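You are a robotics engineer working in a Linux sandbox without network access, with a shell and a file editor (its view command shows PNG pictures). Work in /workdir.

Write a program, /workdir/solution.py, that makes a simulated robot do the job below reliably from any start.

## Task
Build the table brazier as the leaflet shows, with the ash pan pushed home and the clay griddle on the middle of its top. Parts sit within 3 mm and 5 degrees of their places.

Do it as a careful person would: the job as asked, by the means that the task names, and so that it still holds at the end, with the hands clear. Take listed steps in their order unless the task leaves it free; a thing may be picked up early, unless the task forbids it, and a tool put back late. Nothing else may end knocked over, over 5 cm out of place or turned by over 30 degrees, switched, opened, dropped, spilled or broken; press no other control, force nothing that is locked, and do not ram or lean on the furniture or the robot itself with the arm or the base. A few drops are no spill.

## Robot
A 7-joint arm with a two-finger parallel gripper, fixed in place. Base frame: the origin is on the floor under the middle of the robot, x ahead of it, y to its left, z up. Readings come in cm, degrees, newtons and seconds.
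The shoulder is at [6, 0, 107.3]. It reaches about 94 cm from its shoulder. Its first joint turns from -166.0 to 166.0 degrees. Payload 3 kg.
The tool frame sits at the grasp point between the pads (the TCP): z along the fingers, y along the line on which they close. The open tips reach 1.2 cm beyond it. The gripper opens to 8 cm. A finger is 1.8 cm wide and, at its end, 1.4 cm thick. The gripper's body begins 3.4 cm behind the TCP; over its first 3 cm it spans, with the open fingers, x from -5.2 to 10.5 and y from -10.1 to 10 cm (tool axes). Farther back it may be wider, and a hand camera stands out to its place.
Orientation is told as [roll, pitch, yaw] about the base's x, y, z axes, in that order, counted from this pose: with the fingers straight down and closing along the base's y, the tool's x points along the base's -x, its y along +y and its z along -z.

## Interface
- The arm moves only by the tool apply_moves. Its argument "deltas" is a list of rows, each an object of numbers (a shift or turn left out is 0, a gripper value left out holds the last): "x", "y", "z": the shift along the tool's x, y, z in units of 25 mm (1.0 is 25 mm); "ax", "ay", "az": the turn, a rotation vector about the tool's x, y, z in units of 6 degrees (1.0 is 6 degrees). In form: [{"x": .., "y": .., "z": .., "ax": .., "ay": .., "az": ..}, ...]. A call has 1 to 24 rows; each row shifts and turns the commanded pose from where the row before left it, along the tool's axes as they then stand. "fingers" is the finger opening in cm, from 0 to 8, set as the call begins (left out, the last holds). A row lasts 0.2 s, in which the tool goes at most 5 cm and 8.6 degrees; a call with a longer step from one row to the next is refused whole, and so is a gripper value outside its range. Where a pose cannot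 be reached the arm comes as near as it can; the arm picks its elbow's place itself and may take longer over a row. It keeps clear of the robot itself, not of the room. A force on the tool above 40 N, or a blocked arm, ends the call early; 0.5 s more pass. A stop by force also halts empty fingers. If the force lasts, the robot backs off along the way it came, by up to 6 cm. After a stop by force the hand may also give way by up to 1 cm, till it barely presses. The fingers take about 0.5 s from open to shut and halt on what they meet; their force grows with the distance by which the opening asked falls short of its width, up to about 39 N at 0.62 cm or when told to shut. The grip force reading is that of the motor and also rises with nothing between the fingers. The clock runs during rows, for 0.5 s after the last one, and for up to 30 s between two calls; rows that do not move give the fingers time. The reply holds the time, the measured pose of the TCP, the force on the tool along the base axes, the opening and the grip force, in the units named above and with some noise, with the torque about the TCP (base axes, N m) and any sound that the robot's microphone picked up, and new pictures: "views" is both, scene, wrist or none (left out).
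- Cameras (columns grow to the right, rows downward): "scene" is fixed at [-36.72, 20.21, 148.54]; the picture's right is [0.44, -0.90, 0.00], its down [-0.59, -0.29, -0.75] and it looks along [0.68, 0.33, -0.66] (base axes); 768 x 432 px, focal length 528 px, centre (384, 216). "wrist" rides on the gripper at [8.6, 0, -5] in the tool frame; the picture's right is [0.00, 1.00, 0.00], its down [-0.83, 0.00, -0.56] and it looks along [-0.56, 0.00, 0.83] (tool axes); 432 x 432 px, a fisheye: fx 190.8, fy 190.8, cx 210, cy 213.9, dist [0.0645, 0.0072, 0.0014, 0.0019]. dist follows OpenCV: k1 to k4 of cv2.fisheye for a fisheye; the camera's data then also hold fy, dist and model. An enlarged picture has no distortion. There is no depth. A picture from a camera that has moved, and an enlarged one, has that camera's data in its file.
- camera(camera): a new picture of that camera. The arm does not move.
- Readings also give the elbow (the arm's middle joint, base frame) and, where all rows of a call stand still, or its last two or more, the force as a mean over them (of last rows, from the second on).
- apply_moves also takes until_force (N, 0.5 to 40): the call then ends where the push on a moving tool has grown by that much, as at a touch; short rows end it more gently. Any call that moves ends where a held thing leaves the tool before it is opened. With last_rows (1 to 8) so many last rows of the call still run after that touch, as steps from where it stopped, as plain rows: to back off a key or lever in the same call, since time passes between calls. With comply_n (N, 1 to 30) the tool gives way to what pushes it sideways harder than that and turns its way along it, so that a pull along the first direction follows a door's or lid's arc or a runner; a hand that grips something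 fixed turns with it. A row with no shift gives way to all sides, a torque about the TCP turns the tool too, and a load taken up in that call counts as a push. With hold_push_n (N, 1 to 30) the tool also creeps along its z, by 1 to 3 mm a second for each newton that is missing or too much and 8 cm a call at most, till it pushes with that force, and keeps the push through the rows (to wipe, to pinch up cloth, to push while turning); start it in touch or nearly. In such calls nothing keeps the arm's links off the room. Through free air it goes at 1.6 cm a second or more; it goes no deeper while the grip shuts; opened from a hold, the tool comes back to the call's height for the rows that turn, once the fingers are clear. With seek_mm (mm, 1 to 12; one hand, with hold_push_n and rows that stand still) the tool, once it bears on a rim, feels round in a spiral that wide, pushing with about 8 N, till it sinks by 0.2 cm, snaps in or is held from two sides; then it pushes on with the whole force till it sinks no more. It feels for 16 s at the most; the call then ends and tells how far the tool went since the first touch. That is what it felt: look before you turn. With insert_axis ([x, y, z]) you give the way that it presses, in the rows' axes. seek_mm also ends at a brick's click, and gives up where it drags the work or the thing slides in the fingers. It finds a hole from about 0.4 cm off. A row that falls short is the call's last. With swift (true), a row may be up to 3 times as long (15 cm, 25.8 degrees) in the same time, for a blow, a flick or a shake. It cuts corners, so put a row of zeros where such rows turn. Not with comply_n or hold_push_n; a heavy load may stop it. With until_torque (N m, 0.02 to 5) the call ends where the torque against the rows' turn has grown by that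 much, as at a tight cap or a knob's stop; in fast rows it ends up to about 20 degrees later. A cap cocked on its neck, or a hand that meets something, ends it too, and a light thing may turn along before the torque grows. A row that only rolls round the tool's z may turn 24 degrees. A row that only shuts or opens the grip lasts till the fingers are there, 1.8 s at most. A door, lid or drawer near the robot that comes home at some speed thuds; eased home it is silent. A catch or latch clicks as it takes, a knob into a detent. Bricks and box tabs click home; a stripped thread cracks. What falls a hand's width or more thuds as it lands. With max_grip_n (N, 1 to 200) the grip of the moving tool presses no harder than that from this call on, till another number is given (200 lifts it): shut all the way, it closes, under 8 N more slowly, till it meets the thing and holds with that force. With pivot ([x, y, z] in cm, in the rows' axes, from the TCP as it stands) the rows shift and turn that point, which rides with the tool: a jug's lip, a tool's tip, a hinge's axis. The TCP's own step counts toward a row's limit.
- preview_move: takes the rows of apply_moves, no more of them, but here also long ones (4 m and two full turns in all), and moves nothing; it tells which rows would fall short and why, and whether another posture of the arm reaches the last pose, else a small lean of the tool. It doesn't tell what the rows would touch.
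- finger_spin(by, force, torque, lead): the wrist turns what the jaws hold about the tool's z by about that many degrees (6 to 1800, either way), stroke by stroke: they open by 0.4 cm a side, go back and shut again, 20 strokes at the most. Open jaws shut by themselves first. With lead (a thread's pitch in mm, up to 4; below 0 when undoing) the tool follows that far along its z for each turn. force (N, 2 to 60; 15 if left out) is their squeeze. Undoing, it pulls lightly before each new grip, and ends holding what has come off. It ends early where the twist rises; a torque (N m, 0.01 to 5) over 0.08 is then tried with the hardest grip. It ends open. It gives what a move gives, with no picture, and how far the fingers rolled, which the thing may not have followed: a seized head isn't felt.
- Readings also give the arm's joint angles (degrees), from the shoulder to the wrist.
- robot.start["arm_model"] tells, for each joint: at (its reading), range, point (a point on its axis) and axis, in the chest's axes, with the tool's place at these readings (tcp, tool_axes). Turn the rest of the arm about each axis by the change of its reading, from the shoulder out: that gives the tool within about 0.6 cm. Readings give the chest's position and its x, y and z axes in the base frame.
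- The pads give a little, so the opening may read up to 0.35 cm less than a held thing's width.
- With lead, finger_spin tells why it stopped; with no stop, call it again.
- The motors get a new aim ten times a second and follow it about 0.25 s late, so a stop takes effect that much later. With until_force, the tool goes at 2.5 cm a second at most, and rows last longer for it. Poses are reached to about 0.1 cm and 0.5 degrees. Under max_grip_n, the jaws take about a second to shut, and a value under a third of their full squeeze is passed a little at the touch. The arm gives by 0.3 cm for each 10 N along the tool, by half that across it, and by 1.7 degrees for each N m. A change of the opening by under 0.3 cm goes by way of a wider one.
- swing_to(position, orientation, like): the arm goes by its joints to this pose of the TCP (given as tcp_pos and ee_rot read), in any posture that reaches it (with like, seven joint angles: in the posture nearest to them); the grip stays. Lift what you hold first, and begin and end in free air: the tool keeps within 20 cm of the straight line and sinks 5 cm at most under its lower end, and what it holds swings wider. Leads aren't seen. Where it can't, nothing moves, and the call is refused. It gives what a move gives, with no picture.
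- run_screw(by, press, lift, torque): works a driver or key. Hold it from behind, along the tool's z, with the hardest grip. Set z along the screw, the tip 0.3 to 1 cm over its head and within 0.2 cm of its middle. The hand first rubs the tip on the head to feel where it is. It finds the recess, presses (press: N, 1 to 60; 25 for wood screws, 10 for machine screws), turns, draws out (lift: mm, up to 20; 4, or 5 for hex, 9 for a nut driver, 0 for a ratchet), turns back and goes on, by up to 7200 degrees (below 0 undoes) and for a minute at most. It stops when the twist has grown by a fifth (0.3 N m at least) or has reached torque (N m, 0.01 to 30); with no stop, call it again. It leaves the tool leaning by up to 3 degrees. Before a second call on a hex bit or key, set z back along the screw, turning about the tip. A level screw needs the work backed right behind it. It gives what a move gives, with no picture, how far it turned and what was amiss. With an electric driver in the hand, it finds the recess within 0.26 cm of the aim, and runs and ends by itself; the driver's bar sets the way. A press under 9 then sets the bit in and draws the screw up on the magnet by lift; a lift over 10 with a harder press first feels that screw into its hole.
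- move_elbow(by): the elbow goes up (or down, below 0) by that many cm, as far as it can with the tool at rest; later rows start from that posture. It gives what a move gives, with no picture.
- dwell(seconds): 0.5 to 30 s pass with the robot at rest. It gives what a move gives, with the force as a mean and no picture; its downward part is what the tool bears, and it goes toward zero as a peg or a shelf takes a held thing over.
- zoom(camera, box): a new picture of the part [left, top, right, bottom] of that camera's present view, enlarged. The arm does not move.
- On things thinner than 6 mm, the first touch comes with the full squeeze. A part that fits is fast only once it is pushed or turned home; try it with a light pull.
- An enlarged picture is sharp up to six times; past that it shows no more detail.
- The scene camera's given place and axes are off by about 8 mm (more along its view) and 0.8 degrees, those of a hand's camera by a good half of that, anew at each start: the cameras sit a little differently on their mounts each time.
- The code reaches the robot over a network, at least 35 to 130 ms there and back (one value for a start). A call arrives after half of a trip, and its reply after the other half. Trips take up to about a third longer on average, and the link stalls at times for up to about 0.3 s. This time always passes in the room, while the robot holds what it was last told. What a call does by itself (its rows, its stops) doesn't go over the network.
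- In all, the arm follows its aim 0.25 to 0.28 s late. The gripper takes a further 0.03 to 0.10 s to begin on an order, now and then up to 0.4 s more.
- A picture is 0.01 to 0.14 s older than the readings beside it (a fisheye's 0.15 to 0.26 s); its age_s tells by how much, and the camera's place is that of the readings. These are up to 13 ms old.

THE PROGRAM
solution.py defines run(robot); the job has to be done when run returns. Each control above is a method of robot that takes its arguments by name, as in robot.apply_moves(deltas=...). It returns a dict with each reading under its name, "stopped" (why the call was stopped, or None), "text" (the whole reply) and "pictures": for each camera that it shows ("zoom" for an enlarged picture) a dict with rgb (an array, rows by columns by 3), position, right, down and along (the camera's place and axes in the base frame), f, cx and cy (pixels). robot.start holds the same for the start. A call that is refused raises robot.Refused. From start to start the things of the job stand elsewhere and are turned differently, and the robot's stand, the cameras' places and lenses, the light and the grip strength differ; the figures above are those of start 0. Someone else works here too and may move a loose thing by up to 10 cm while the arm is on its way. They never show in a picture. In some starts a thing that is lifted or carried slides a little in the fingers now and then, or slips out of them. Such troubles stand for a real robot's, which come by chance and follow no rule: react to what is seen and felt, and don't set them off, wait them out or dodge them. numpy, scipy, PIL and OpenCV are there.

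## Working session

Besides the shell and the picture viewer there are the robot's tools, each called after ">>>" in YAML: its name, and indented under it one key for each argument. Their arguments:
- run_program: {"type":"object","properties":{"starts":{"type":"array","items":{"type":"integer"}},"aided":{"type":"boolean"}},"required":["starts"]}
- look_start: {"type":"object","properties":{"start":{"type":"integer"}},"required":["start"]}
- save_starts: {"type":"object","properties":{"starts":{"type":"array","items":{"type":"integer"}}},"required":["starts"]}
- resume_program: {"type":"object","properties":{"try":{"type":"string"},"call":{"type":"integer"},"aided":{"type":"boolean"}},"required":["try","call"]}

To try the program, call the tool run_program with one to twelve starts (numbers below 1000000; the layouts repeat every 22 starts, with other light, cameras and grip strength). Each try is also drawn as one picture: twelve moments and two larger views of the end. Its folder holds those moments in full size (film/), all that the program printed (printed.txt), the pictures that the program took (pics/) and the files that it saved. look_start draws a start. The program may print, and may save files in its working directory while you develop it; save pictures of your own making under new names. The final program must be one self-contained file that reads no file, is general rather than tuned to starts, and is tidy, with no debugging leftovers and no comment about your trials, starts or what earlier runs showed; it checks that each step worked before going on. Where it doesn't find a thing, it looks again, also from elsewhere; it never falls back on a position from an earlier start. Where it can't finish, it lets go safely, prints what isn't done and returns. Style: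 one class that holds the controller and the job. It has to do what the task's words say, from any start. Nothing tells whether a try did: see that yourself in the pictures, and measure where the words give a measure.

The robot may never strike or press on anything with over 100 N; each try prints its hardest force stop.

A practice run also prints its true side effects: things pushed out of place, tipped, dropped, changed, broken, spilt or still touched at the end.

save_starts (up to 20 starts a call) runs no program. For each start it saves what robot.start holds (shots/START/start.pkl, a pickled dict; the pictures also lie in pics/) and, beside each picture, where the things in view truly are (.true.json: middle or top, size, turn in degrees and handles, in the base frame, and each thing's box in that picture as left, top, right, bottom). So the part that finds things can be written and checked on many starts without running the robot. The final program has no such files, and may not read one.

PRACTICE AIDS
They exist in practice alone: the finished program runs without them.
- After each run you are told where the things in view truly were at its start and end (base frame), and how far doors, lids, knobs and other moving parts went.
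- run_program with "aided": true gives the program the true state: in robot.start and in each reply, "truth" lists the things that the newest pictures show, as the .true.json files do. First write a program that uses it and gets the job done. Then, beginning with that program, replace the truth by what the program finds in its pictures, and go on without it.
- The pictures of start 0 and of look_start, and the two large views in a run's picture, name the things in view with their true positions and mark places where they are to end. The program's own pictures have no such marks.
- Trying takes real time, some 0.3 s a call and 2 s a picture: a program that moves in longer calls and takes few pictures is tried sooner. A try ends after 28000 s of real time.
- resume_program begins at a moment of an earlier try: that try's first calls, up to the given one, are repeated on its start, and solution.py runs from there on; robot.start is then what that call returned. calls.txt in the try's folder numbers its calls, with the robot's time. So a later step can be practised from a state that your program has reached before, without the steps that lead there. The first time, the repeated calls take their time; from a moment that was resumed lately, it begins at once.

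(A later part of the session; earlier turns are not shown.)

```bash
cd /workdir; ls; ls src work runs | head -150; wc -l src/*
```

```text
pics
runs
shots
solution.py
src
start0
work
runs:
002_start3
004_start13
005_start0
006_start35
008_start0
008_start10
008_start13
008_start14
008_start18
008_start2
008_start20
008_start21
008_start3
008_start4
008_start6
008_start8
009_start13
010_start13
011_start13
012_start13
013_start13
014_start13
015_start13
016_start3
016_start9
017_start9
018_start9
019_start9
020_start9
021_start9
022_start9
023_start9
024_start9
025_start9
026_start9
027_start9
028_start9
029_start0
029_start1
029_start2
029_start3
029_start5
029_start7
030_start1
031_start1
031_start10
031_start11
031_start12
031_start13
031_start15
031_start2
031_start3
031_start4
031_start5
031_start7
031_start9
032_start1
032_start2
033_start10
033_start11
033_start12
033_start13
033_start15
033_start3
033_start4
033_start5
033_start7
033_start9
034_start100
034_start101
034_start102
034_start103
034_start104
034_start105
034_start106
034_start107
034_start108
034_start109
034_start110
034_start111

src:
a_head.py
b_shape.py
c_parts.py
d_vision.py
e_arm.py
f_find.py
g_plan.py
h_move.py
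i_look.py
j_plan.py
k_handle.py
l_job.py

work:
a1.py
a2.py
a3.py
a4.py
a5.py
a6.py
cal004.pkl
cal006.pkl
cols.py
crops.py
debug.py
det.py
det2.py
dev.py
e1.py
e10.py
e11.py
e2.py
e3.py
e4.py
e5.py
e6.py
e7.py
e8.py
e9.py
ed.py
fg.py
found0.pkl
found10.pkl
found13.pkl
found14.pkl
found18.pkl
found2.pkl
found20.pkl
found21.pkl
found3.pkl
found4.pkl
found6.pkl
found8.pkl
g1.py
g2.py
g3.py
g4.py
geo.py
layouts.py
lens.pkl
lg.sh
lib0.py
m1.png
make.py
mont.py
o1.txt
o2.txt
   75 src/a_head.py
   69 src/b_shape.py
  116 src/c_parts.py
  315 src/d_vision.py
  111 src/e_arm.py
  187 src/f_find.py
  221 src/g_plan.py
  168 src/h_move.py
  227 src/i_look.py
  104 src/j_plan.py
  172 src/k_handle.py
   94 src/l_job.py
 1859 total
```

```bash
cd /workdir/src; cat a_head* b_shape* c_parts*
```

```text
"""Builds the table brazier.

Every part is found by fitting its shape to the hand camera's pictures, once on the
table and once more in the fingers, and is then brought home under force control.
Lengths are in cm, angles in degrees, poses are 4 x 4 matrices in the robot's frame.
"""
from itertools import compress, product
from types import SimpleNamespace as Record

import cv2
import numpy as np
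from numpy.linalg import inv as inverse
from scipy import ndimage
from scipy.spatial.transform import Rotation

X, Y, Z = np.eye(3)


# ---------------------------------------------------------------- poses

def shift(x=0.0, y=0.0, z=0.0):
    pose = np.eye(4)
    pose[:3, 3] = x, y, z
    return pose


def turn(axis, degrees):
    pose = np.eye(4)
    pose[:3, :3] = cv2.Rodrigues(np.radians(degrees) * np.asarray(axis, float))[0]
    return pose


def nudge(step):
    """The pose of a shift (cm) and a rotation vector (radians)."""
    pose = shift(*step[:3])
    pose[:3, :3] = cv2.Rodrigues(np.array(step[3:], float))[0]
    return pose


def carry(pose, points):
    return np.asarray(points, float) @ pose[:3, :3].T + pose[:3, 3]


def rotation_vector(matrix):
    return Rotation.from_matrix(matrix[:3, :3]).as_rotvec()


def gap(a, b):
    """Distance and angle between two poses."""
    between = inverse(a) @ b
    return np.linalg.norm(between[:3, 3]), np.degrees(np.linalg.norm(rotation_vector(between)))


def aside(a, b):
    """How far the one pose is from lying straight above the other; a turn counts at 6 cm from its axis."""
    return np.linalg.norm(a[:2, 3] - b[:2, 3]) + gap(a, b)[1] / 10


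def heading(vector):
    return np.degrees(np.arctan2(vector[1], vector[0]))


def slant(vector):
    """Angle between a unit vector and straight up."""
    return np.degrees(np.arccos(np.clip(vector[2], -1, 1)))


def wrap(degrees):
    return (degrees + 180) % 360 - 180


def unit(vector):
    return vector / np.maximum(np.linalg.norm(vector, axis=-1, keepdims=True), 1e-9)


# ---------------------------------------------------------------- shapes

ANY, BLUE, RED, CLAY, IRON, METAL, PAPER, SHINE, GREY, BROWN = range(10)


def rectangle(x0, x1, y0, y1):
    return [(x0, y0), (x1, y0), (x1, y1), (x0, y1)]


def circle(x, y, radius, sides=16):
    angles = np.arange(sides) * 2 * np.pi / sides
    return np.c_[x + radius * np.cos(angles), y + radius * np.sin(angles)]


def prism(outline, low, high, tint, place=np.eye(4), holes=(), ends=(0, 1), blocks=None):
    """An outline (anticlockwise) drawn out along z: its edges, and boxes that fill it.

    An edge is its two ends and the normals of its two faces. `ends` tells which of the
    lower and upper rims stand free.
    """
    edges = []
    for ring in [np.array(outline, float)] + [np.array(hole, float)[::-1] for hole in holes]:
        along = unit(np.roll(ring, -1, 0) - ring)
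        outward = np.c_[along[:, 1], -along[:, 0], np.zeros(len(ring))]
        for i, corner in enumerate(ring):
            following = ring[(i + 1) % len(ring)]
            for end in ends:
                height = high if end else low
                edges.append([(*corner, height), (*following, height), outward[i], Z if end else -Z])
            if np.cross(outward[i - 1], outward[i])[2] > 0 and high - low > 0.5:
                edges.append([(*corner, low), (*corner, high), outward[i - 1], outward[i]])
    edges = np.array(edges, float) @ place[:3, :3].T
    edges[:, :2] += place[:3, 3]
    if blocks is None:
        (x0, y0), (x1, y1) = np.min(outline, 0), np.max(outline, 0)
        blocks = [(x0, x1, y0, y1)]
    corners = [carry(place, [(x0, y0, low), (x1, y1, high)]) for x0, x1, y0, y1 in blocks]
    return Record(edges=edges, tint=tint, boxes=[(c.min(0), c.max(0)) for c in corners])


def block(x0, x1, y0, y1, z0, z1, tint, **options):
    return prism(rectangle(x0, x1, y0, y1), z0, z1, tint, **options)


def shape(*solids, spacing=0.3):
    """A part: points along its edges, to fit to pictures, and boxes, to hide things and to avoid."""
    rows, tints, owners = [], [], []
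    for number, solid in enumerate(solids):
        for start, end, first, second in solid.edges:
            count = max(1, int(round(np.linalg.norm(end - start) / spacing)))
            for fraction in (np.arange(count) + 0.5) / count:
                rows.append([start + fraction * (end - start), unit(end - start), first, second])
            tints += [solid.tint] * count
            owners += [number] * count
    rows = np.array(rows)
    return Record(points=rows[:, 0], tangents=rows[:, 1], first=rows[:, 2], second=rows[:, 3],
                  tints=np.array(tints), owners=np.array(owners),
                  boxes=np.array([box for solid in solids for box in solid.boxes]),
                  box_owners=np.array([n for n, solid in enumerate(solids) for _ in solid.boxes]))


def joined(part, other, place):
    """The shape of a part with another one set square on it."""
    moved = Record(points=carry(place, other.points), boxes=np.sort(carry(place, other.boxes), 1), tints=other.tints,
                   owners=other.owners + part.owners.max() + 1, box_owners=other.box_owners + part.owners.max() + 1,
                   **{name: getattr(other, name) @ place[:3, :3].T for name in ("tangents", "first", "second")})
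    return Record(**{name: np.concatenate([values, getattr(moved, name)]) for name, values in vars(part).items()})


# ---------------------------------------------------------------- the kit

FLOOR, POST_TOP, PIN_TOP = 1.8, 10.9, 11.9     # heights on the base, from the table
GROOVE = 6.6                                   # from the base's middle to a wall's plane
WALL_HEIGHT, LEDGE = 9.0, 3.8                  # from a wall's lower edge
SHEET = 0.12                                   # half a wall's thickness
HANDLE_OUT, HANDLE_UP = 1.7, 6.8
RACK_FLOOR, RACK_TOP, RACK_SLOTS = 0.8, 2.2, (-6.0, -2.75, 0.45, 5.05)
FRAME_HEIGHT = 2.1
UPRIGHT = turn(X, 90)
QUARTERS = [turn(Z, angle) for angle in (0, 90, 180, 270)]


def fourfold(corner):
    return [tuple(carry(quarter, (*point, 0))[:2]) for quarter in QUARTERS for point in corner]


def rounded_square(half, radius):
    return fourfold(circle(half - radius, half - radius, radius, 8)[:3])


def base_shape():
    """Origin on the table amid the posts; the apron points along -y."""
    plate = rounded_square(7.8, 0.8)
    plate[9:9] = [(-5, -7.8), (-5, -10.5), (5, -10.5), (5, -7.8)]
    solids = [prism(plate, 1.2, FLOOR - 0.02, IRON, blocks=[(-7.8, 7.8, -7.8, 7.8), (-5, 5, -10.5, -7.8)])]
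    for quarter in QUARTERS:
        solids += [block(5.8, 7.39, 5.8, 7.39, FLOOR, POST_TOP - 0.01, IRON, place=quarter, ends=(1,)),
                   prism(circle(6.95, 6.95, 0.3, 12), POST_TOP, PIN_TOP - 0.12, ANY, place=quarter, ends=(1,))]
    return shape(*solids)


def wall_shape(tint, notch=False, handle=False):
    """Origin amid the lower edge, z up, y towards the outside. Bare steel mirrors, so its top edge shines."""
    plate = [(6, 0), (6.3, 0.6), (6.3, WALL_HEIGHT), (-6.3, WALL_HEIGHT), (-6.3, 0.6), (-6, 0)]
    blocks = None
    if notch:
        plate += [(-4.3, 0), (-4.3, 3), (4.3, 3), (4.3, 0)]
        blocks = [(-6.3, 6.3, 3, WALL_HEIGHT), (-6.3, -4.3, 0, 3), (4.3, 6.3, 0, 3)]
    solids = [prism(plate, -SHEET, SHEET, tint, place=UPRIGHT, blocks=blocks)]
    if tint == ANY:
        solids.append(block(-6.3, 6.3, -SHEET, SHEET, WALL_HEIGHT + 0.002, WALL_HEIGHT + 0.004, SHINE))
    if handle:
        rod = circle(0, 0, 0.17, 12)
        solids += [block(-4, 4, -1.5, -0.1, LEDGE - 0.25, LEDGE, tint),
                   prism(rod, -2.1, 2.1, METAL, place=shift(0, HANDLE_OUT, HANDLE_UP) @ turn(Y, 90), ends=())]
        solids += [prism(rod, 0.1, 1.3, METAL, place=shift(x, 0, HANDLE_UP) @ turn(X, -90), ends=())
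                   for x in (-2.5, 2.5)]
    return shape(*solids)


def corner_shape(tint):
    """The short edges across a wall's corners: all that tells how it sits when it is seen edge on."""
    def across(z, faces, shade):
        edges = [[(side * 6.3, y, z), (side * 6.3, y + 0.01, z), *(unit(np.array(pair, float)) * (side, 1, 1))]
                 for side in (1, -1) for y in np.linspace(-0.03, 0.02, 8) for pair in faces]
        return Record(edges=np.array(edges), tint=shade, boxes=[(4 * Z, 4 * Z)])
    return shape(across(WALL_HEIGHT, [(X, Z), (X, -Z)], ANY), across(0.6, [(5 * X + Z, 2 * X - Z)], tint))


def pan_shape():
    """Origin under the middle of the front plate's back; the tray lies along +y."""
    return shape(block(-3.98, 3.98, 0, 12.03, 0, 2.32, METAL), block(-4.8, 4.8, -0.22, 0, 0, 3.4, RED),
                 block(-0.65, 0.65, -2.72, -0.22, 0.5, 2.48, BROWN))


def grate_shape():
    """The fin stands along x."""
    slots = [rectangle(x - 0.4, x + 0.4, y, y + 4.2) for x in np.arange(-3, 4) * 1.5 for y in (-5, 0.8)]
    return shape(prism(fourfold([(6.3, 5.65), (5.65, 5.65), (5.65, 6.3)]), 0, 0.4, IRON, holes=slots),
                 block(-1.3, 1.3, -0.48, 0.48, 0.4, 3, IRON, ends=(1,)), spacing=0.4)


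def frame_shape():
    holes = [rounded_square(5.2, 0.3)] + [circle(x, y, 0.4, 12) for x, y in fourfold([(6.95, 6.95)])]
    bands = [(-7.8, 7.8, 5.2, 7.8), (-7.8, 7.8, -7.8, -5.2), (5.2, 7.8, -5.2, 5.2), (-7.8, -5.2, -5.2, 5.2)]
    return shape(prism(rounded_square(7.8, 0.5), 0, 0.3, RED, holes=holes, blocks=bands),
                 *[block(5.32, 7.68, -0.28, 0.28, 0.3, FRAME_HEIGHT - 0.03, RED, place=quarter, ends=(1,))
                   for quarter in QUARTERS])


def griddle_shape():
    """The lugs stand on the x axis."""
    dish = [(-x, x, -y, y) for x, y in ((8.0, 2.1), (7.1, 4.2), (5.8, 5.8), (4.2, 7.1), (2.1, 8.0))]
    rim = prism(circle(0, 0, 8.3, 90), 1.25, 1.28, CLAY, blocks=dish)
    rim.boxes.append(((-5.2, -5.2, 0), (5.2, 5.2, 1.2)))
    return shape(rim, *[block(7.25, 8.1, -1.5, 1.5, 1.3, 2.95, CLAY, place=half, ends=(1,)) for half in QUARTERS[::2]])


def rack_shape():
    ribs = [block(-7.46, 7.46, y + side - 0.28, y + side + 0.28, RACK_FLOOR, RACK_TOP, ANY, ends=(1,))
            for y in RACK_SLOTS for side in (-0.48, 0.48)]
    return shape(block(-7.5, 7.5, -8, 8, 0, RACK_FLOOR, ANY), *ribs, spacing=0.6)


def leaflet_shape():
    """Origin amid the lower edge; the board lies in the x-y plane and faces +z."""
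    return shape(block(-21, 21, 0, 30, -0.3, 0, PAPER), spacing=1.0)


def table_shape():
    """Origin on the front edge, which alone is drawn; y points inwards."""
    front = Record(edges=np.array([[(-45, 0, 0), (45, 0, 0), -Y, Z]], float), tint=ANY, boxes=[((-99, 0, -75), (99, 199, 0))])
    return shape(front, spacing=1.0)


SHAPES = {"base": base_shape(), "pierced wall": wall_shape(ANY), "handle wall": wall_shape(BLUE, handle=True),
          "draught wall": wall_shape(RED, notch=True), "ash pan": pan_shape(), "grate": grate_shape(),
          "pot frame": frame_shape(), "griddle": griddle_shape(), "rack": rack_shape(),
          "leaflet": leaflet_shape(), "table": table_shape()}
FALLEN = {**SHAPES, "pierced wall": wall_shape(METAL)}
VENTS = shape(*[prism(circle(1.4 * column, z, 0.28, 8)[::-1], -SHEET, SHEET, ANY, place=UPRIGHT)
                for column in range(-3, 4) for z in (5.5, 7.0)])
LEAFLET = shift(3, 20.3, 0.45) @ turn(X, 60.6)      # where it leans, seen from the base
```

```bash
cd /workdir/src; cat d_vision* e_arm*
```

```text
# ---------------------------------------------------------------- pictures

def ramp(value, none, full):
    return np.clip((value - none) / (full - none), 0, 1)


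def tint_maps(rgb):
    """For each tint, how well the colours go with it, from 0 to 1."""
    logs = np.log(rgb + 6.0)
    red, yellow = logs[..., 0] - logs[..., 1], logs[..., 1] - logs[..., 2]
    light = rgb.mean(-1)
    grey = ramp(red, 0.30, 0.18) * ramp(red, -0.25, -0.12) * ramp(yellow, 0.24, 0.14)
    maps = {ANY: np.ones_like(red),
            BLUE: ramp(-red - yellow, 0.05, 0.35),
            RED: ramp(red - yellow, 0.15, 0.4) * ramp(red, 0.3, 0.55),
            CLAY: ramp(red, 0.30, 0.42) * ramp(red - yellow, 0.65, 0.45) * ramp(red - yellow, -0.15, 0.0),
            IRON: grey * ramp(light, 165, 125),
            GREY: grey,
            BROWN: ramp(red, 0.18, 0.28) * ramp(red - yellow, -0.08, 0.02) * ramp(light, 160, 125),
            METAL: np.maximum(grey, 0.35),
            PAPER: ramp(yellow, 0.19, 0.12) * ramp(np.abs(red), 0.25, 0.15) * ramp(light, 120, 160),
            SHINE: ramp(np.abs(yellow), 0.24, 0.14) * ramp(red, 0.25, 0.15) * ramp(light, 105, 150)}
    return np.stack([maps[tint] for tint in sorted(maps)], -1).astype(np.float32)


def project(view, points):
    """Pixels of points that are given in the camera's frame."""
    x, y, z = np.moveaxis(points, -1, 0)
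    if view.dist is None:
        scale = view.f / np.maximum(z, 1e-3)
    else:
        radius = np.maximum(np.hypot(x, y), 1e-9)
        angle = np.arctan2(radius, z)
        scale = view.f * angle * np.polyval([*view.dist[::-1], 1], angle * angle) / radius
    return np.stack([view.cx + scale * x, view.cy + scale * y], -1)


def in_picture(view, points, pixels, margin):
    height, width = view.rgb.shape[:2]
    u, v = np.moveaxis(pixels, -1, 0)
    inside = (u > margin) & (v > margin) & (u < width - margin - 1) & (v < height - margin - 1)
    return inside & (points[..., 2] > view.cone * np.linalg.norm(points, axis=-1))


def sample(image, pixels):
    pixels = pixels.astype(np.float32)
    return cv2.remap(image, pixels[..., 0], pixels[..., 1], cv2.INTER_LINEAR,
                     borderMode=cv2.BORDER_REPLICATE)


def crossed(boxes, eye, points):
    """For each point and box: does the box stand between the point and the eye?"""
    ray = (eye - points).astype(np.float32)
    ray[np.abs(ray) < 1e-6] = 1e-6
    enter, leave = np.float32(0.004), np.float32(1)
    for axis in range(3):
        a, b = ((boxes[:, side, axis].astype(np.float32) - points[:, axis, None].astype(np.float32))
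                / ray[:, axis, None] for side in (0, 1))
        enter, leave = np.maximum(enter, np.minimum(a, b)), np.minimum(leave, np.maximum(a, b))
    return enter < leave


def hidden(points, eye, screens):
    """Which points the screens (pairs of pose and boxes) hide from the eye."""
    result = np.zeros(len(points), bool)
    for pose, boxes in screens:
        back = inverse(pose)
        result |= crossed(boxes, carry(back, eye), carry(back, points)).any(1)
    return result


def outline(view, camera, part, pose, screens):
    """The points of a part that make up its outline in a view: numbers, pixels, outward normals, pixels per cm."""
    to_camera = inverse(camera) @ pose
    eye = inverse(to_camera)[:3, 3]
    sight = eye - part.points
    faces = (np.sum(sight * part.first, 1) > 0) != (np.sum(sight * part.second, 1) > 0)
    index = np.flatnonzero(faces)
    points = carry(to_camera, part.points[index])
    index = index[in_picture(view, points, project(view, points), 4)]
    covered = crossed(part.boxes, eye, part.points[index]) & (part.owners[index, None] != part.box_owners)
    index = index[~covered.any(1)]
    index = index[~hidden(carry(pose, part.points[index]), camera[:3, 3], screens)]
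    points = part.points[index]
    pixels = project(view, carry(to_camera, points))
    along = project(view, carry(to_camera, points + 0.02 * part.tangents[index])) - pixels
    normals = unit(along[:, ::-1] * (1, -1))
    out = np.cross(part.tangents[index], unit(sight[index]))
    out *= np.sign(np.sum(out * (part.first[index] + part.second[index]), 1))[:, None]
    step = np.sum((project(view, carry(to_camera, points + 0.02 * unit(out))) - pixels) * normals, 1)
    return index, pixels, normals * np.sign(step)[:, None], np.maximum(np.abs(step) / 0.02, 1e-3)


def find_edges(view, pixels, normals, tints, reach):
    """Looks across an outline for the step from the part's tint to another.

    Gives each step's offset along the normal (pixels) and how clear it is (0 to 1).
    """
    span = int(np.ceil(min(reach.max(), 60))) + 4
    steps = np.arange(-span, span + 1.0)
    lines = pixels[:, None] + steps[None, :, None] * normals[:, None]
    side = 1.2 * (normals[:, ::-1] * (1, -1))[:, None]
    colours = sum(sample(view.rgb, lines + k * side) for k in (-1, 0, 1)) / 3
    own = np.take_along_axis(tint_maps(colours), tints[:, None, None], 2)[..., 0]
    slope = np.linalg.norm(colours[:, 2:] - colours[:, :-2], axis=2)
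    before, here, after = slope[:, 1:-3], slope[:, 2:-2], slope[:, 3:-1]
    inner = np.max([own[:, :-6], own[:, 1:-5], own[:, 2:-4] * (tints == SHINE)[:, None]], 0)
    outer = np.where((tints == ANY)[:, None], 0.5, np.minimum(own[:, 6:], own[:, 5:-1]))
    clear = here ** 2 / (here ** 2 + 18.0 ** 2) * inner * (1 - 0.6 * outer)
    clear *= (here >= before) & (here > after)
    offsets = steps[3:-3] + 0.5 * (before - after) / np.minimum(before + after - 2 * here, -1e-6)
    near = np.exp(-(steps[3:-3] / reach[:, None]) ** 2) * (np.abs(steps[3:-3]) <= reach[:, None] + 1)
    best = np.argmax(clear * near * np.sqrt(here), 1)[:, None]
    pick = lambda values: np.take_along_axis(values, best, 1)[:, 0]
    return np.clip(pick(offsets), -span, span), pick(clear * (near > 0))


def match(view, camera, part, pose, screens, reach):
    """Pairs a part's outline with the edges in a view, up to `reach` cm from it.

    Enamel mirrors at a grazing angle, so there its tint does not count.
    """
    index, pixels, normals, scale = outline(view, camera, part, pose, screens + [view.hand])
    if len(index) < 3:
        return None
    sight = unit(carry(inverse(pose), camera[:3, 3]) - part.points[index])
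    facing = np.maximum(np.sum(sight * part.first[index], 1), np.sum(sight * part.second[index], 1))
    tints = np.where((facing < 0.2) & np.isin(part.tints[index], (BLUE, RED)), ANY, part.tints[index])
    offsets, clear = find_edges(view, pixels, normals, tints, np.maximum(reach * scale, 2.5))
    return Record(index=index, pixels=pixels, normals=normals, scale=scale, offsets=offsets, clear=clear)


def support(views, part, pose, screens, evenly=False):
    """The share of a part's visible outline that lies on edges, and the number of points in that outline.

    With `evenly`, the small solids of the part count for about as much as the large ones.
    """
    found = [m for m in (match(view, view.camera, part, pose, screens, 0.1) for view in views) if m]
    if not found:
        return 0.0, 0
    hits = np.concatenate([(m.clear > 0.12) & (np.abs(m.offsets) < np.maximum(1.1, 0.06 * m.scale)) for m in found])
    owners = np.concatenate([part.owners[m.index] for m in found])
    return float(np.average(hits, weights=1 / (np.bincount(owners)[owners] + 25) if evenly else None)), len(hits)


def fit(views, part, pose, freedom, reaches, screens, pivot=None, lens_freedom=None):
    """Moves a part until its outline lies on the edges in the views.

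    `freedom` tells how far (cm, degrees) it may well be off along and about the axes of `pivot`.
    With `lens_freedom`, the camera's seat on the hand is corrected too. Gives both results.
    """
    pivot = pose if pivot is None else pivot
    spread = np.r_[freedom, np.zeros(6) if lens_freedom is None else lens_freedom]
    stiffness = 1 / np.maximum(spread * np.tile(np.repeat([1, np.pi / 180], 3), 2), 1e-6) ** 2
    local, state = inverse(pivot) @ pose, np.zeros(12)
    for reach in reaches:
        pose = pivot @ nudge(state[:6]) @ local
        square, pull = np.diag(stiffness), -stiffness * state
        for view in views:
            camera = view.camera @ nudge(state[6:])
            m = match(view, camera, part, pose, screens, reach)
            if m is None:
                continue
            world = carry(pose, part.points[m.index])
            points = carry(inverse(camera), world)
            slope = np.stack([np.sum((project(view, points + 1e-3 * axis) - m.pixels) * m.normals, 1)
                              for axis in np.eye(3)], 1) / 1e-3
            own = slope @ camera[:3, :3].T @ pivot[:3, :3]
            lever = carry(inverse(pivot), world) - state[:3]
            rows = np.c_[own, np.cross(lever, own), -slope, -np.cross(points, slope)]
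            weight = m.clear / (1 + (m.offsets / np.maximum(0.5 * reach * m.scale, 0.8)) ** 2) ** 2
            weight /= 3 + (m.scale * (0.03 + 0.4 * reach)) ** 2
            square += rows.T @ (rows * weight[:, None])
            pull += rows.T @ (weight * m.offsets)
        state += np.linalg.solve(square, pull)
    return pivot @ nudge(state[:6]) @ local, nudge(state[6:])


def filling(part):
    """Points inside a part, with their tints and their weights."""
    inside, owners = [], []
    for (low, high), owner in zip(part.boxes, part.box_owners):
        counts = np.maximum(1, np.round((high - low) / 0.7)).astype(int)
        lattice = np.stack(np.meshgrid(*[(np.arange(n) + 0.5) / n for n in counts]), -1).reshape(-1, 3)
        inside.append(low + lattice * (high - low))
        owners += [owner] * len(lattice)
    tints = part.tints[np.searchsorted(part.owners, owners)]
    weights = np.bincount(tints)[tints] ** -0.8 * np.select([tints == ANY, tints == METAL], [0.001, 0.4], 1)
    return np.concatenate(inside), tints, weights / weights.sum()


def tinted(views, part, pose, screens):
    """How well the colours where a part should show go with its tints, from 0 to 1."""
    inside, tints, weights = (values[::3] for values in filling(part))
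    unlike = tints[:, None] != part.tints[np.searchsorted(part.owners, part.box_owners)]
    points, total, seen = carry(pose, inside), 0.0, 1e-3
    for view in views:
        local, eye = carry(inverse(view.camera), points), view.camera[:3, 3]
        pixels = project(view, local)
        covered = np.any(crossed(part.boxes, carry(inverse(pose), eye), inside) & unlike, 1)
        vote = weights * in_picture(view, local, pixels, 1) * ~(covered | hidden(points, eye, screens + [view.hand]))
        total += vote @ tint_maps(sample(view.rgb, pixels[None]))[0, np.arange(len(tints)), tints]
        seen += vote.sum()
    return total / seen


def stencil(part, rest):
    """Points that should show a resting part's tints, and, weighted below zero, points that should not."""
    inside, tints, weights = filling(part)
    inside = carry(rest, inside)
    around = (inside[:, None] + 1.1 * np.array([X, Y, -X, -Y])).reshape(-1, 3)
    free = np.ones(len(around), bool)
    for height in (-0.6, 0, 0.6):
        local = carry(inverse(rest), around + height * Z)[:, None]
        free &= ~np.all((local > part.boxes[:, 0] - 0.4) & (local < part.boxes[:, 1] + 0.4), 2).any(1)
    against = np.repeat(weights, 4)[free]
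    return (np.r_[inside, around[free]], np.r_[tints, np.repeat(tints, 4)[free]],
            np.r_[weights, -0.5 * against / against.sum()])


def uncovered(view, screens):
    """1 for the pixels that show none of the screens, else 0."""
    mask = np.ones(view.rgb.shape[:2], np.float32)
    lattice = np.array(list(product((0, 0.5, 1), repeat=3)))
    for pose, boxes in screens:
        for low, high in boxes:
            points = carry(inverse(view.camera) @ pose, low + lattice * (high - low))
            pixels = project(view, points[points[:, 2] > 0])
            if len(pixels) > 2:
                cv2.fillConvexPoly(mask, cv2.convexHull(np.round(pixels).astype(np.int32)), 0)
    return mask


def agreement(views, maps, grid, tint, screens=None):
    """How well the views agree that the points of a grid have a tint. `maps` has each view's tints and mask."""
    total, seen = 0.3 * np.log(0.2), 0.3
    for view, (tints, mask) in zip(views, maps):
        local = carry(inverse(view.camera), grid)
        pixels = project(view, local)
        vote = sample(mask, pixels) * in_picture(view, local, pixels, 1)
        if screens:
            vote *= ~hidden(grid.reshape(-1, 3), view.camera[:3, 3], screens).reshape(vote.shape)
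        total, seen = total + vote * np.log(0.1 + sample(tints[..., tint], pixels)), seen + vote
    return (np.exp(total / seen) - 0.1).astype(np.float32)


def likely_poses(views, part, rest, yaws, centre, radius, screens, count=20):
    """Places round `centre` at which the views agree on a part's tints, the best first."""
    cell, storey = 0.4, 0.8
    points, tints, weights = stencil(part, rest)
    half = int(np.linalg.norm(points[:, :2], axis=1).max() / cell) + 2
    cells = int(radius / cell)
    line = np.arange(-cells - half, cells + half + 1) * cell
    storeys = (points[:, 2] // storey).astype(int)
    maps = [(tint_maps(view.rgb), uncovered(view, screens + [view.hand])) for view in views]
    layers = []
    for number, tint in set(zip(storeys, tints)):
        chosen = (storeys == number) & (tints == tint)
        grid = np.stack(np.meshgrid(line, line, points[chosen, 2].mean()), -1)[:, :, 0] + centre
        layers.append((agreement(views, maps, grid, tint), chosen))
    peaks = []
    for yaw in yaws:
        spots = np.round(carry(turn(Z, yaw), points)[:, :2] / cell).astype(int) + half
        score = 0
        for layer, chosen in layers:
            mask = np.zeros((2 * half + 1, 2 * half + 1), np.float32)
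            np.add.at(mask, (spots[chosen, 1], spots[chosen, 0]), weights[chosen])
            score = score + cv2.matchTemplate(layer, mask, cv2.TM_CCORR)
        for row, column in np.argwhere((score == cv2.dilate(score, np.ones((5, 5)))) & (score > 0.1)):
            place = centre + cell * np.array([column - cells, row - cells, 0])
            peaks.append((score[row, column], yaw, place))
    kept = []
    for score, yaw, place in sorted(peaks, key=lambda peak: -peak[0]):
        if all(np.linalg.norm(place - other) > 1.5 or abs(wrap(yaw - angle)) > 16 for angle, other in kept):
            kept.append((yaw, place))
            if len(kept) == count:
                break
    return [shift(*place) @ turn(Z, yaw) @ rest for yaw, place in kept]


def tumbled_poses(views, part, rest, tint, centre, radius, screens, alike, count=24):
    """Poses at any slant in which a flat part fills the room where the views agree on its tint, the best first.

    `alike` are the screens that have this tint themselves.
    """
    cell = 0.6
    points, _, weights = stencil(part, rest)
    inside, around = (np.flatnonzero(chosen) for chosen in (weights > 0.1 * weights.max(), weights < 0))
    index = np.r_[inside[::len(inside) // 36 + 1], around[::len(around) // 24 + 1]]
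    points, weights = points[index], np.where(weights[index] > 0, 1, -0.7)
    middle_point = points[weights > 0].mean(0)
    rim = int(np.linalg.norm(points - middle_point, axis=1).max() / cell) + 2
    line = np.arange(-int(radius / cell) - rim, int(radius / cell) + rim + 1) * cell
    floor = np.stack(np.meshgrid(line, line, 0), -1)[:, :, 0] + centre
    maps = [(tint_maps(view.rgb), uncovered(view, alike + [view.hand])) for view in views]
    room = np.array([agreement(views, maps, floor + z * Z, tint, screens) for z in np.arange(0.1, 17, cell)])
    room = np.pad(room, ((rim, rim), (0, 0), (0, 0)))
    seeds = ndimage.uniform_filter(room, (1, 5, 5))
    cells = np.argwhere(seeds[:, rim:-rim:2, rim:-rim:2] > 0.15) * (1, 2, 2) + (0, rim, rim)
    cells = cells[np.argsort(-seeds[tuple(cells.T)])[:2500]]
    turns = [turn(Z, towards) @ turn(Y, tilt) @ turn(Z, yaw) for tilt in range(0, 91, 10) for yaw in range(0, 180, 15)
             for towards in np.linspace(0, 360, 1 + int(28 * np.sin(np.radians(tilt))), endpoint=False)]
    strides = np.array(room.strides) // room.itemsize
    steps = np.array([np.round(carry(pose, points - middle_point)[:, [2, 1, 0]] / cell).astype(int) @ strides for pose in turns])
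    scores = np.array([room.ravel()[start + steps] @ weights.astype(np.float32) for start in cells @ strides])
    kept = []
    for best in np.argsort(-scores.ravel())[:3000]:
        (z, row, column), pose = cells[best // len(turns)], turns[best % len(turns)]
        pose = shift(*floor[row, column] + (0.1 + (z - rim) * cell) * Z) @ pose
        if len(kept) < count and all(np.linalg.norm(pose[:3, 3] - other[:3, 3]) > 2
                                     or np.abs(np.diag(pose.T @ other)[:3]).min() < 0.93 for other in kept):
            kept.append(pose)
    return [pose @ shift(*-middle_point) @ rest for pose in kept]


# ---------------------------------------------------------------- arm and hand

DOWN = turn(Y, 180)                            # the tool with its fingers straight down
TIP = 1.15                                     # how far the finger tips reach beyond the TCP
CAMERA_MOUNT = shift(8.62, 0, -5.04) @ turn(Y, -34.27) @ turn(Z, 90)
HAND = np.array([[(-2.3, -10.2, -6), (2.3, 10.2, -3.4)], [(-3.1, -10.2, -10.5), (3.1, 10.2, -6)],
                 [(-5.3, -1.8, -8.8), (-2, 1.8, -3.9)], [(6.9, -1.4, -9), (10.6, 1.4, -4.6)],
                 [(3, -0.7, -10.2), (7, 0.7, -6.5)], [(-4.5, -9.5, -15), (4.5, 10.2, -10.5)]])


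def hand_boxes(opening):
    """The hand's body and fingers in the tool frame."""
    finger = np.array([[(-0.9, 0, -0.6), (0.9, 1.4, TIP)], [(-1, 0.4, -1.4), (1, 1.9, -0.6)],
                       [(-1.05, 0.4, -3.4), (1.05, 2.5, -1.4)]]) + opening / 2 * Y
    return np.concatenate([HAND, finger, np.sort(finger * (1, -1, 1), axis=1)])


def blocks_at(pose, boxes):
    """Boxes as rows of centre, three axes and half sizes."""
    rows = np.empty((len(boxes), 5, 3))
    rows[:, 0], rows[:, 1:4], rows[:, 4] = carry(pose, boxes.mean(1)), pose[:3, :3].T, np.ptp(boxes, axis=1) / 2
    return rows


def clearance(these, those):
    """The least gap between two sets of blocks, below zero if they overlap (separating axes)."""
    radius = np.linalg.norm(these[:, None, 4], axis=2) + np.linalg.norm(those[:, 4], axis=1)
    i, j = np.nonzero(np.linalg.norm(these[:, None, 0] - those[:, 0], axis=2) < radius + 4)
    if not len(i):
        return 4.0
    a, b = these[i], those[j]
    mixed = np.cross(a[:, 1:4, None], b[:, None, 1:4]).reshape(-1, 9, 3)
    axes = np.concatenate([a[:, 1:4], b[:, 1:4], unit(mixed + 1e-7 * a[:, 1:2])], 1)
    width = sum(np.abs(axes @ c[:, 1:4].transpose(0, 2, 1)) @ c[:, 4, :, None] for c in (a, b))
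    apart = np.abs(axes @ (a[:, 0] - b[:, 0])[:, :, None]) - width
    return min(4.0, float(apart.max(1).min()))


def lowest(blocks):
    return float(np.min(blocks[:, 0, 2] - np.sum(np.abs(blocks[:, 1:4, 2]) * blocks[:, 4], 1)))


def arm_from(start):
    """The arm's joints in the robot's frame, from the readings at the start."""
    model, chest = start["arm_model"], np.array(start["chest position"])
    tool = shift(*(chest + model["tcp"]))
    tool[:3, :3] = Rotation.from_matrix(np.transpose(model["tool_axes"])).as_matrix()
    return Record(at=np.radians(model["at"]), limits=np.radians(model["range"]).T, tool=tool,
                  points=chest + model["point"], axes=unit(np.array(model["axis"])))


def forward(arm, joints):
    """For rows of joint angles (radians): tool poses, and each joint's point and axis."""
    frame = np.tile(np.eye(4), (len(joints), 1, 1))
    points, axes = np.empty((2, len(joints), 7, 3))
    for n, (point, axis) in enumerate(zip(arm.points, arm.axes)):
        points[:, n], axes[:, n] = frame[:, :3, :3] @ point + frame[:, :3, 3], frame[:, :3, :3] @ axis
        angle = (joints[:, n] - arm.at[n])[:, None, None]
        skew = np.cross(np.eye(3), axis)
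        step = np.tile(np.eye(4), (len(joints), 1, 1))
        step[:, :3, :3] += np.sin(angle) * skew + (1 - np.cos(angle)) * (skew @ skew)
        step[:, :3, 3] = point - step[:, :3, :3] @ point
        frame = frame @ step
    return frame @ arm.tool, points, axes


def postures(arm, poses, seeds=None):
    """Joint angles with the elbow up for these tool poses, and for each the room left (degrees).

    The room is the least distance of a joint from its end or of the elbow from straight;
    it is below zero where the pose is out of reach.
    """
    poses = np.reshape(poses, (-1, 4, 4))
    low, high = arm.limits.copy()
    low[3], low[5] = np.radians(27), np.radians(-20)
    if seeds is None:
        bearing = heading((poses[:, :3, 3] - 12 * poses[:, :3, 2] - arm.points[0]).T)
        level = Rotation.from_matrix(poses[:, :3, :3] @ DOWN[:3, :3]).as_quat()
        yaw = 2 * np.degrees(np.arctan2(level[:, 2], level[:, 3]))
        seeds = np.tile([0.0, 25, 0, 100, 0, 60, 0], (len(poses), 1))
        seeds[:, 0], seeds[:, 6] = bearing, wrap(bearing - yaw + 45) - 45
        seeds = np.radians(seeds)
    joints = np.array(np.broadcast_to(seeds, (len(poses), 7)))
    for sweep in range(40):
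        reached, points, axes = forward(arm, joints)
        twist = Rotation.from_matrix(poses[:, :3, :3] @ reached[:, :3, :3].transpose(0, 2, 1)).as_rotvec()
        error = np.c_[poses[:, :3, 3] - reached[:, :3, 3], 30 * twist]
        jacobian = np.concatenate([np.cross(axes, reached[:, None, :3, 3] - points), 30 * axes], 2)
        wish = 0.3 * (np.exp(-5 * (joints - low)) - np.exp(-5 * (high - joints)))
        wish[:, 2] -= 0.3 * joints[:, 2]
        wish *= sweep < 30
        square = jacobian.transpose(0, 2, 1) @ jacobian + np.eye(6) * (8 if sweep < 12 else 0.5)
        rest = error[..., None] - jacobian.transpose(0, 2, 1) @ wish[..., None]
        step = wish + (jacobian @ np.linalg.solve(square, rest))[..., 0]
        step /= np.maximum(1, np.abs(step).max(1, keepdims=True) / 0.35)
        joints = np.clip(joints + step, low, high)
    room = np.degrees(np.minimum(joints - low, high - joints).min(1))
    return joints, np.where(np.linalg.norm(error, axis=1) < 0.05, room, -1.0)


def wrist_blocks(arm, joints):
    """Blocks round the forearm and the wrist."""
    _, (points,), (axes,) = forward(arm, joints[None])
    offset = unit(points[6] - points[5] - axes[6] * np.dot(points[6] - points[5], axes[6]))
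    return np.array([[points[5] + 4.2 * offset, offset, axes[5], axes[6], (9.4, 5.5, 6)],
                     [points[5] - 14 * axes[4], axes[4], axes[5], np.cross(axes[4], axes[5]), (18, 10, 5)]])


def outward(arm, pose):
    """The level direction from the shoulder to a pose."""
    return unit((pose[:3, 3] - arm.points[0]) * (1, 1, 0))
```

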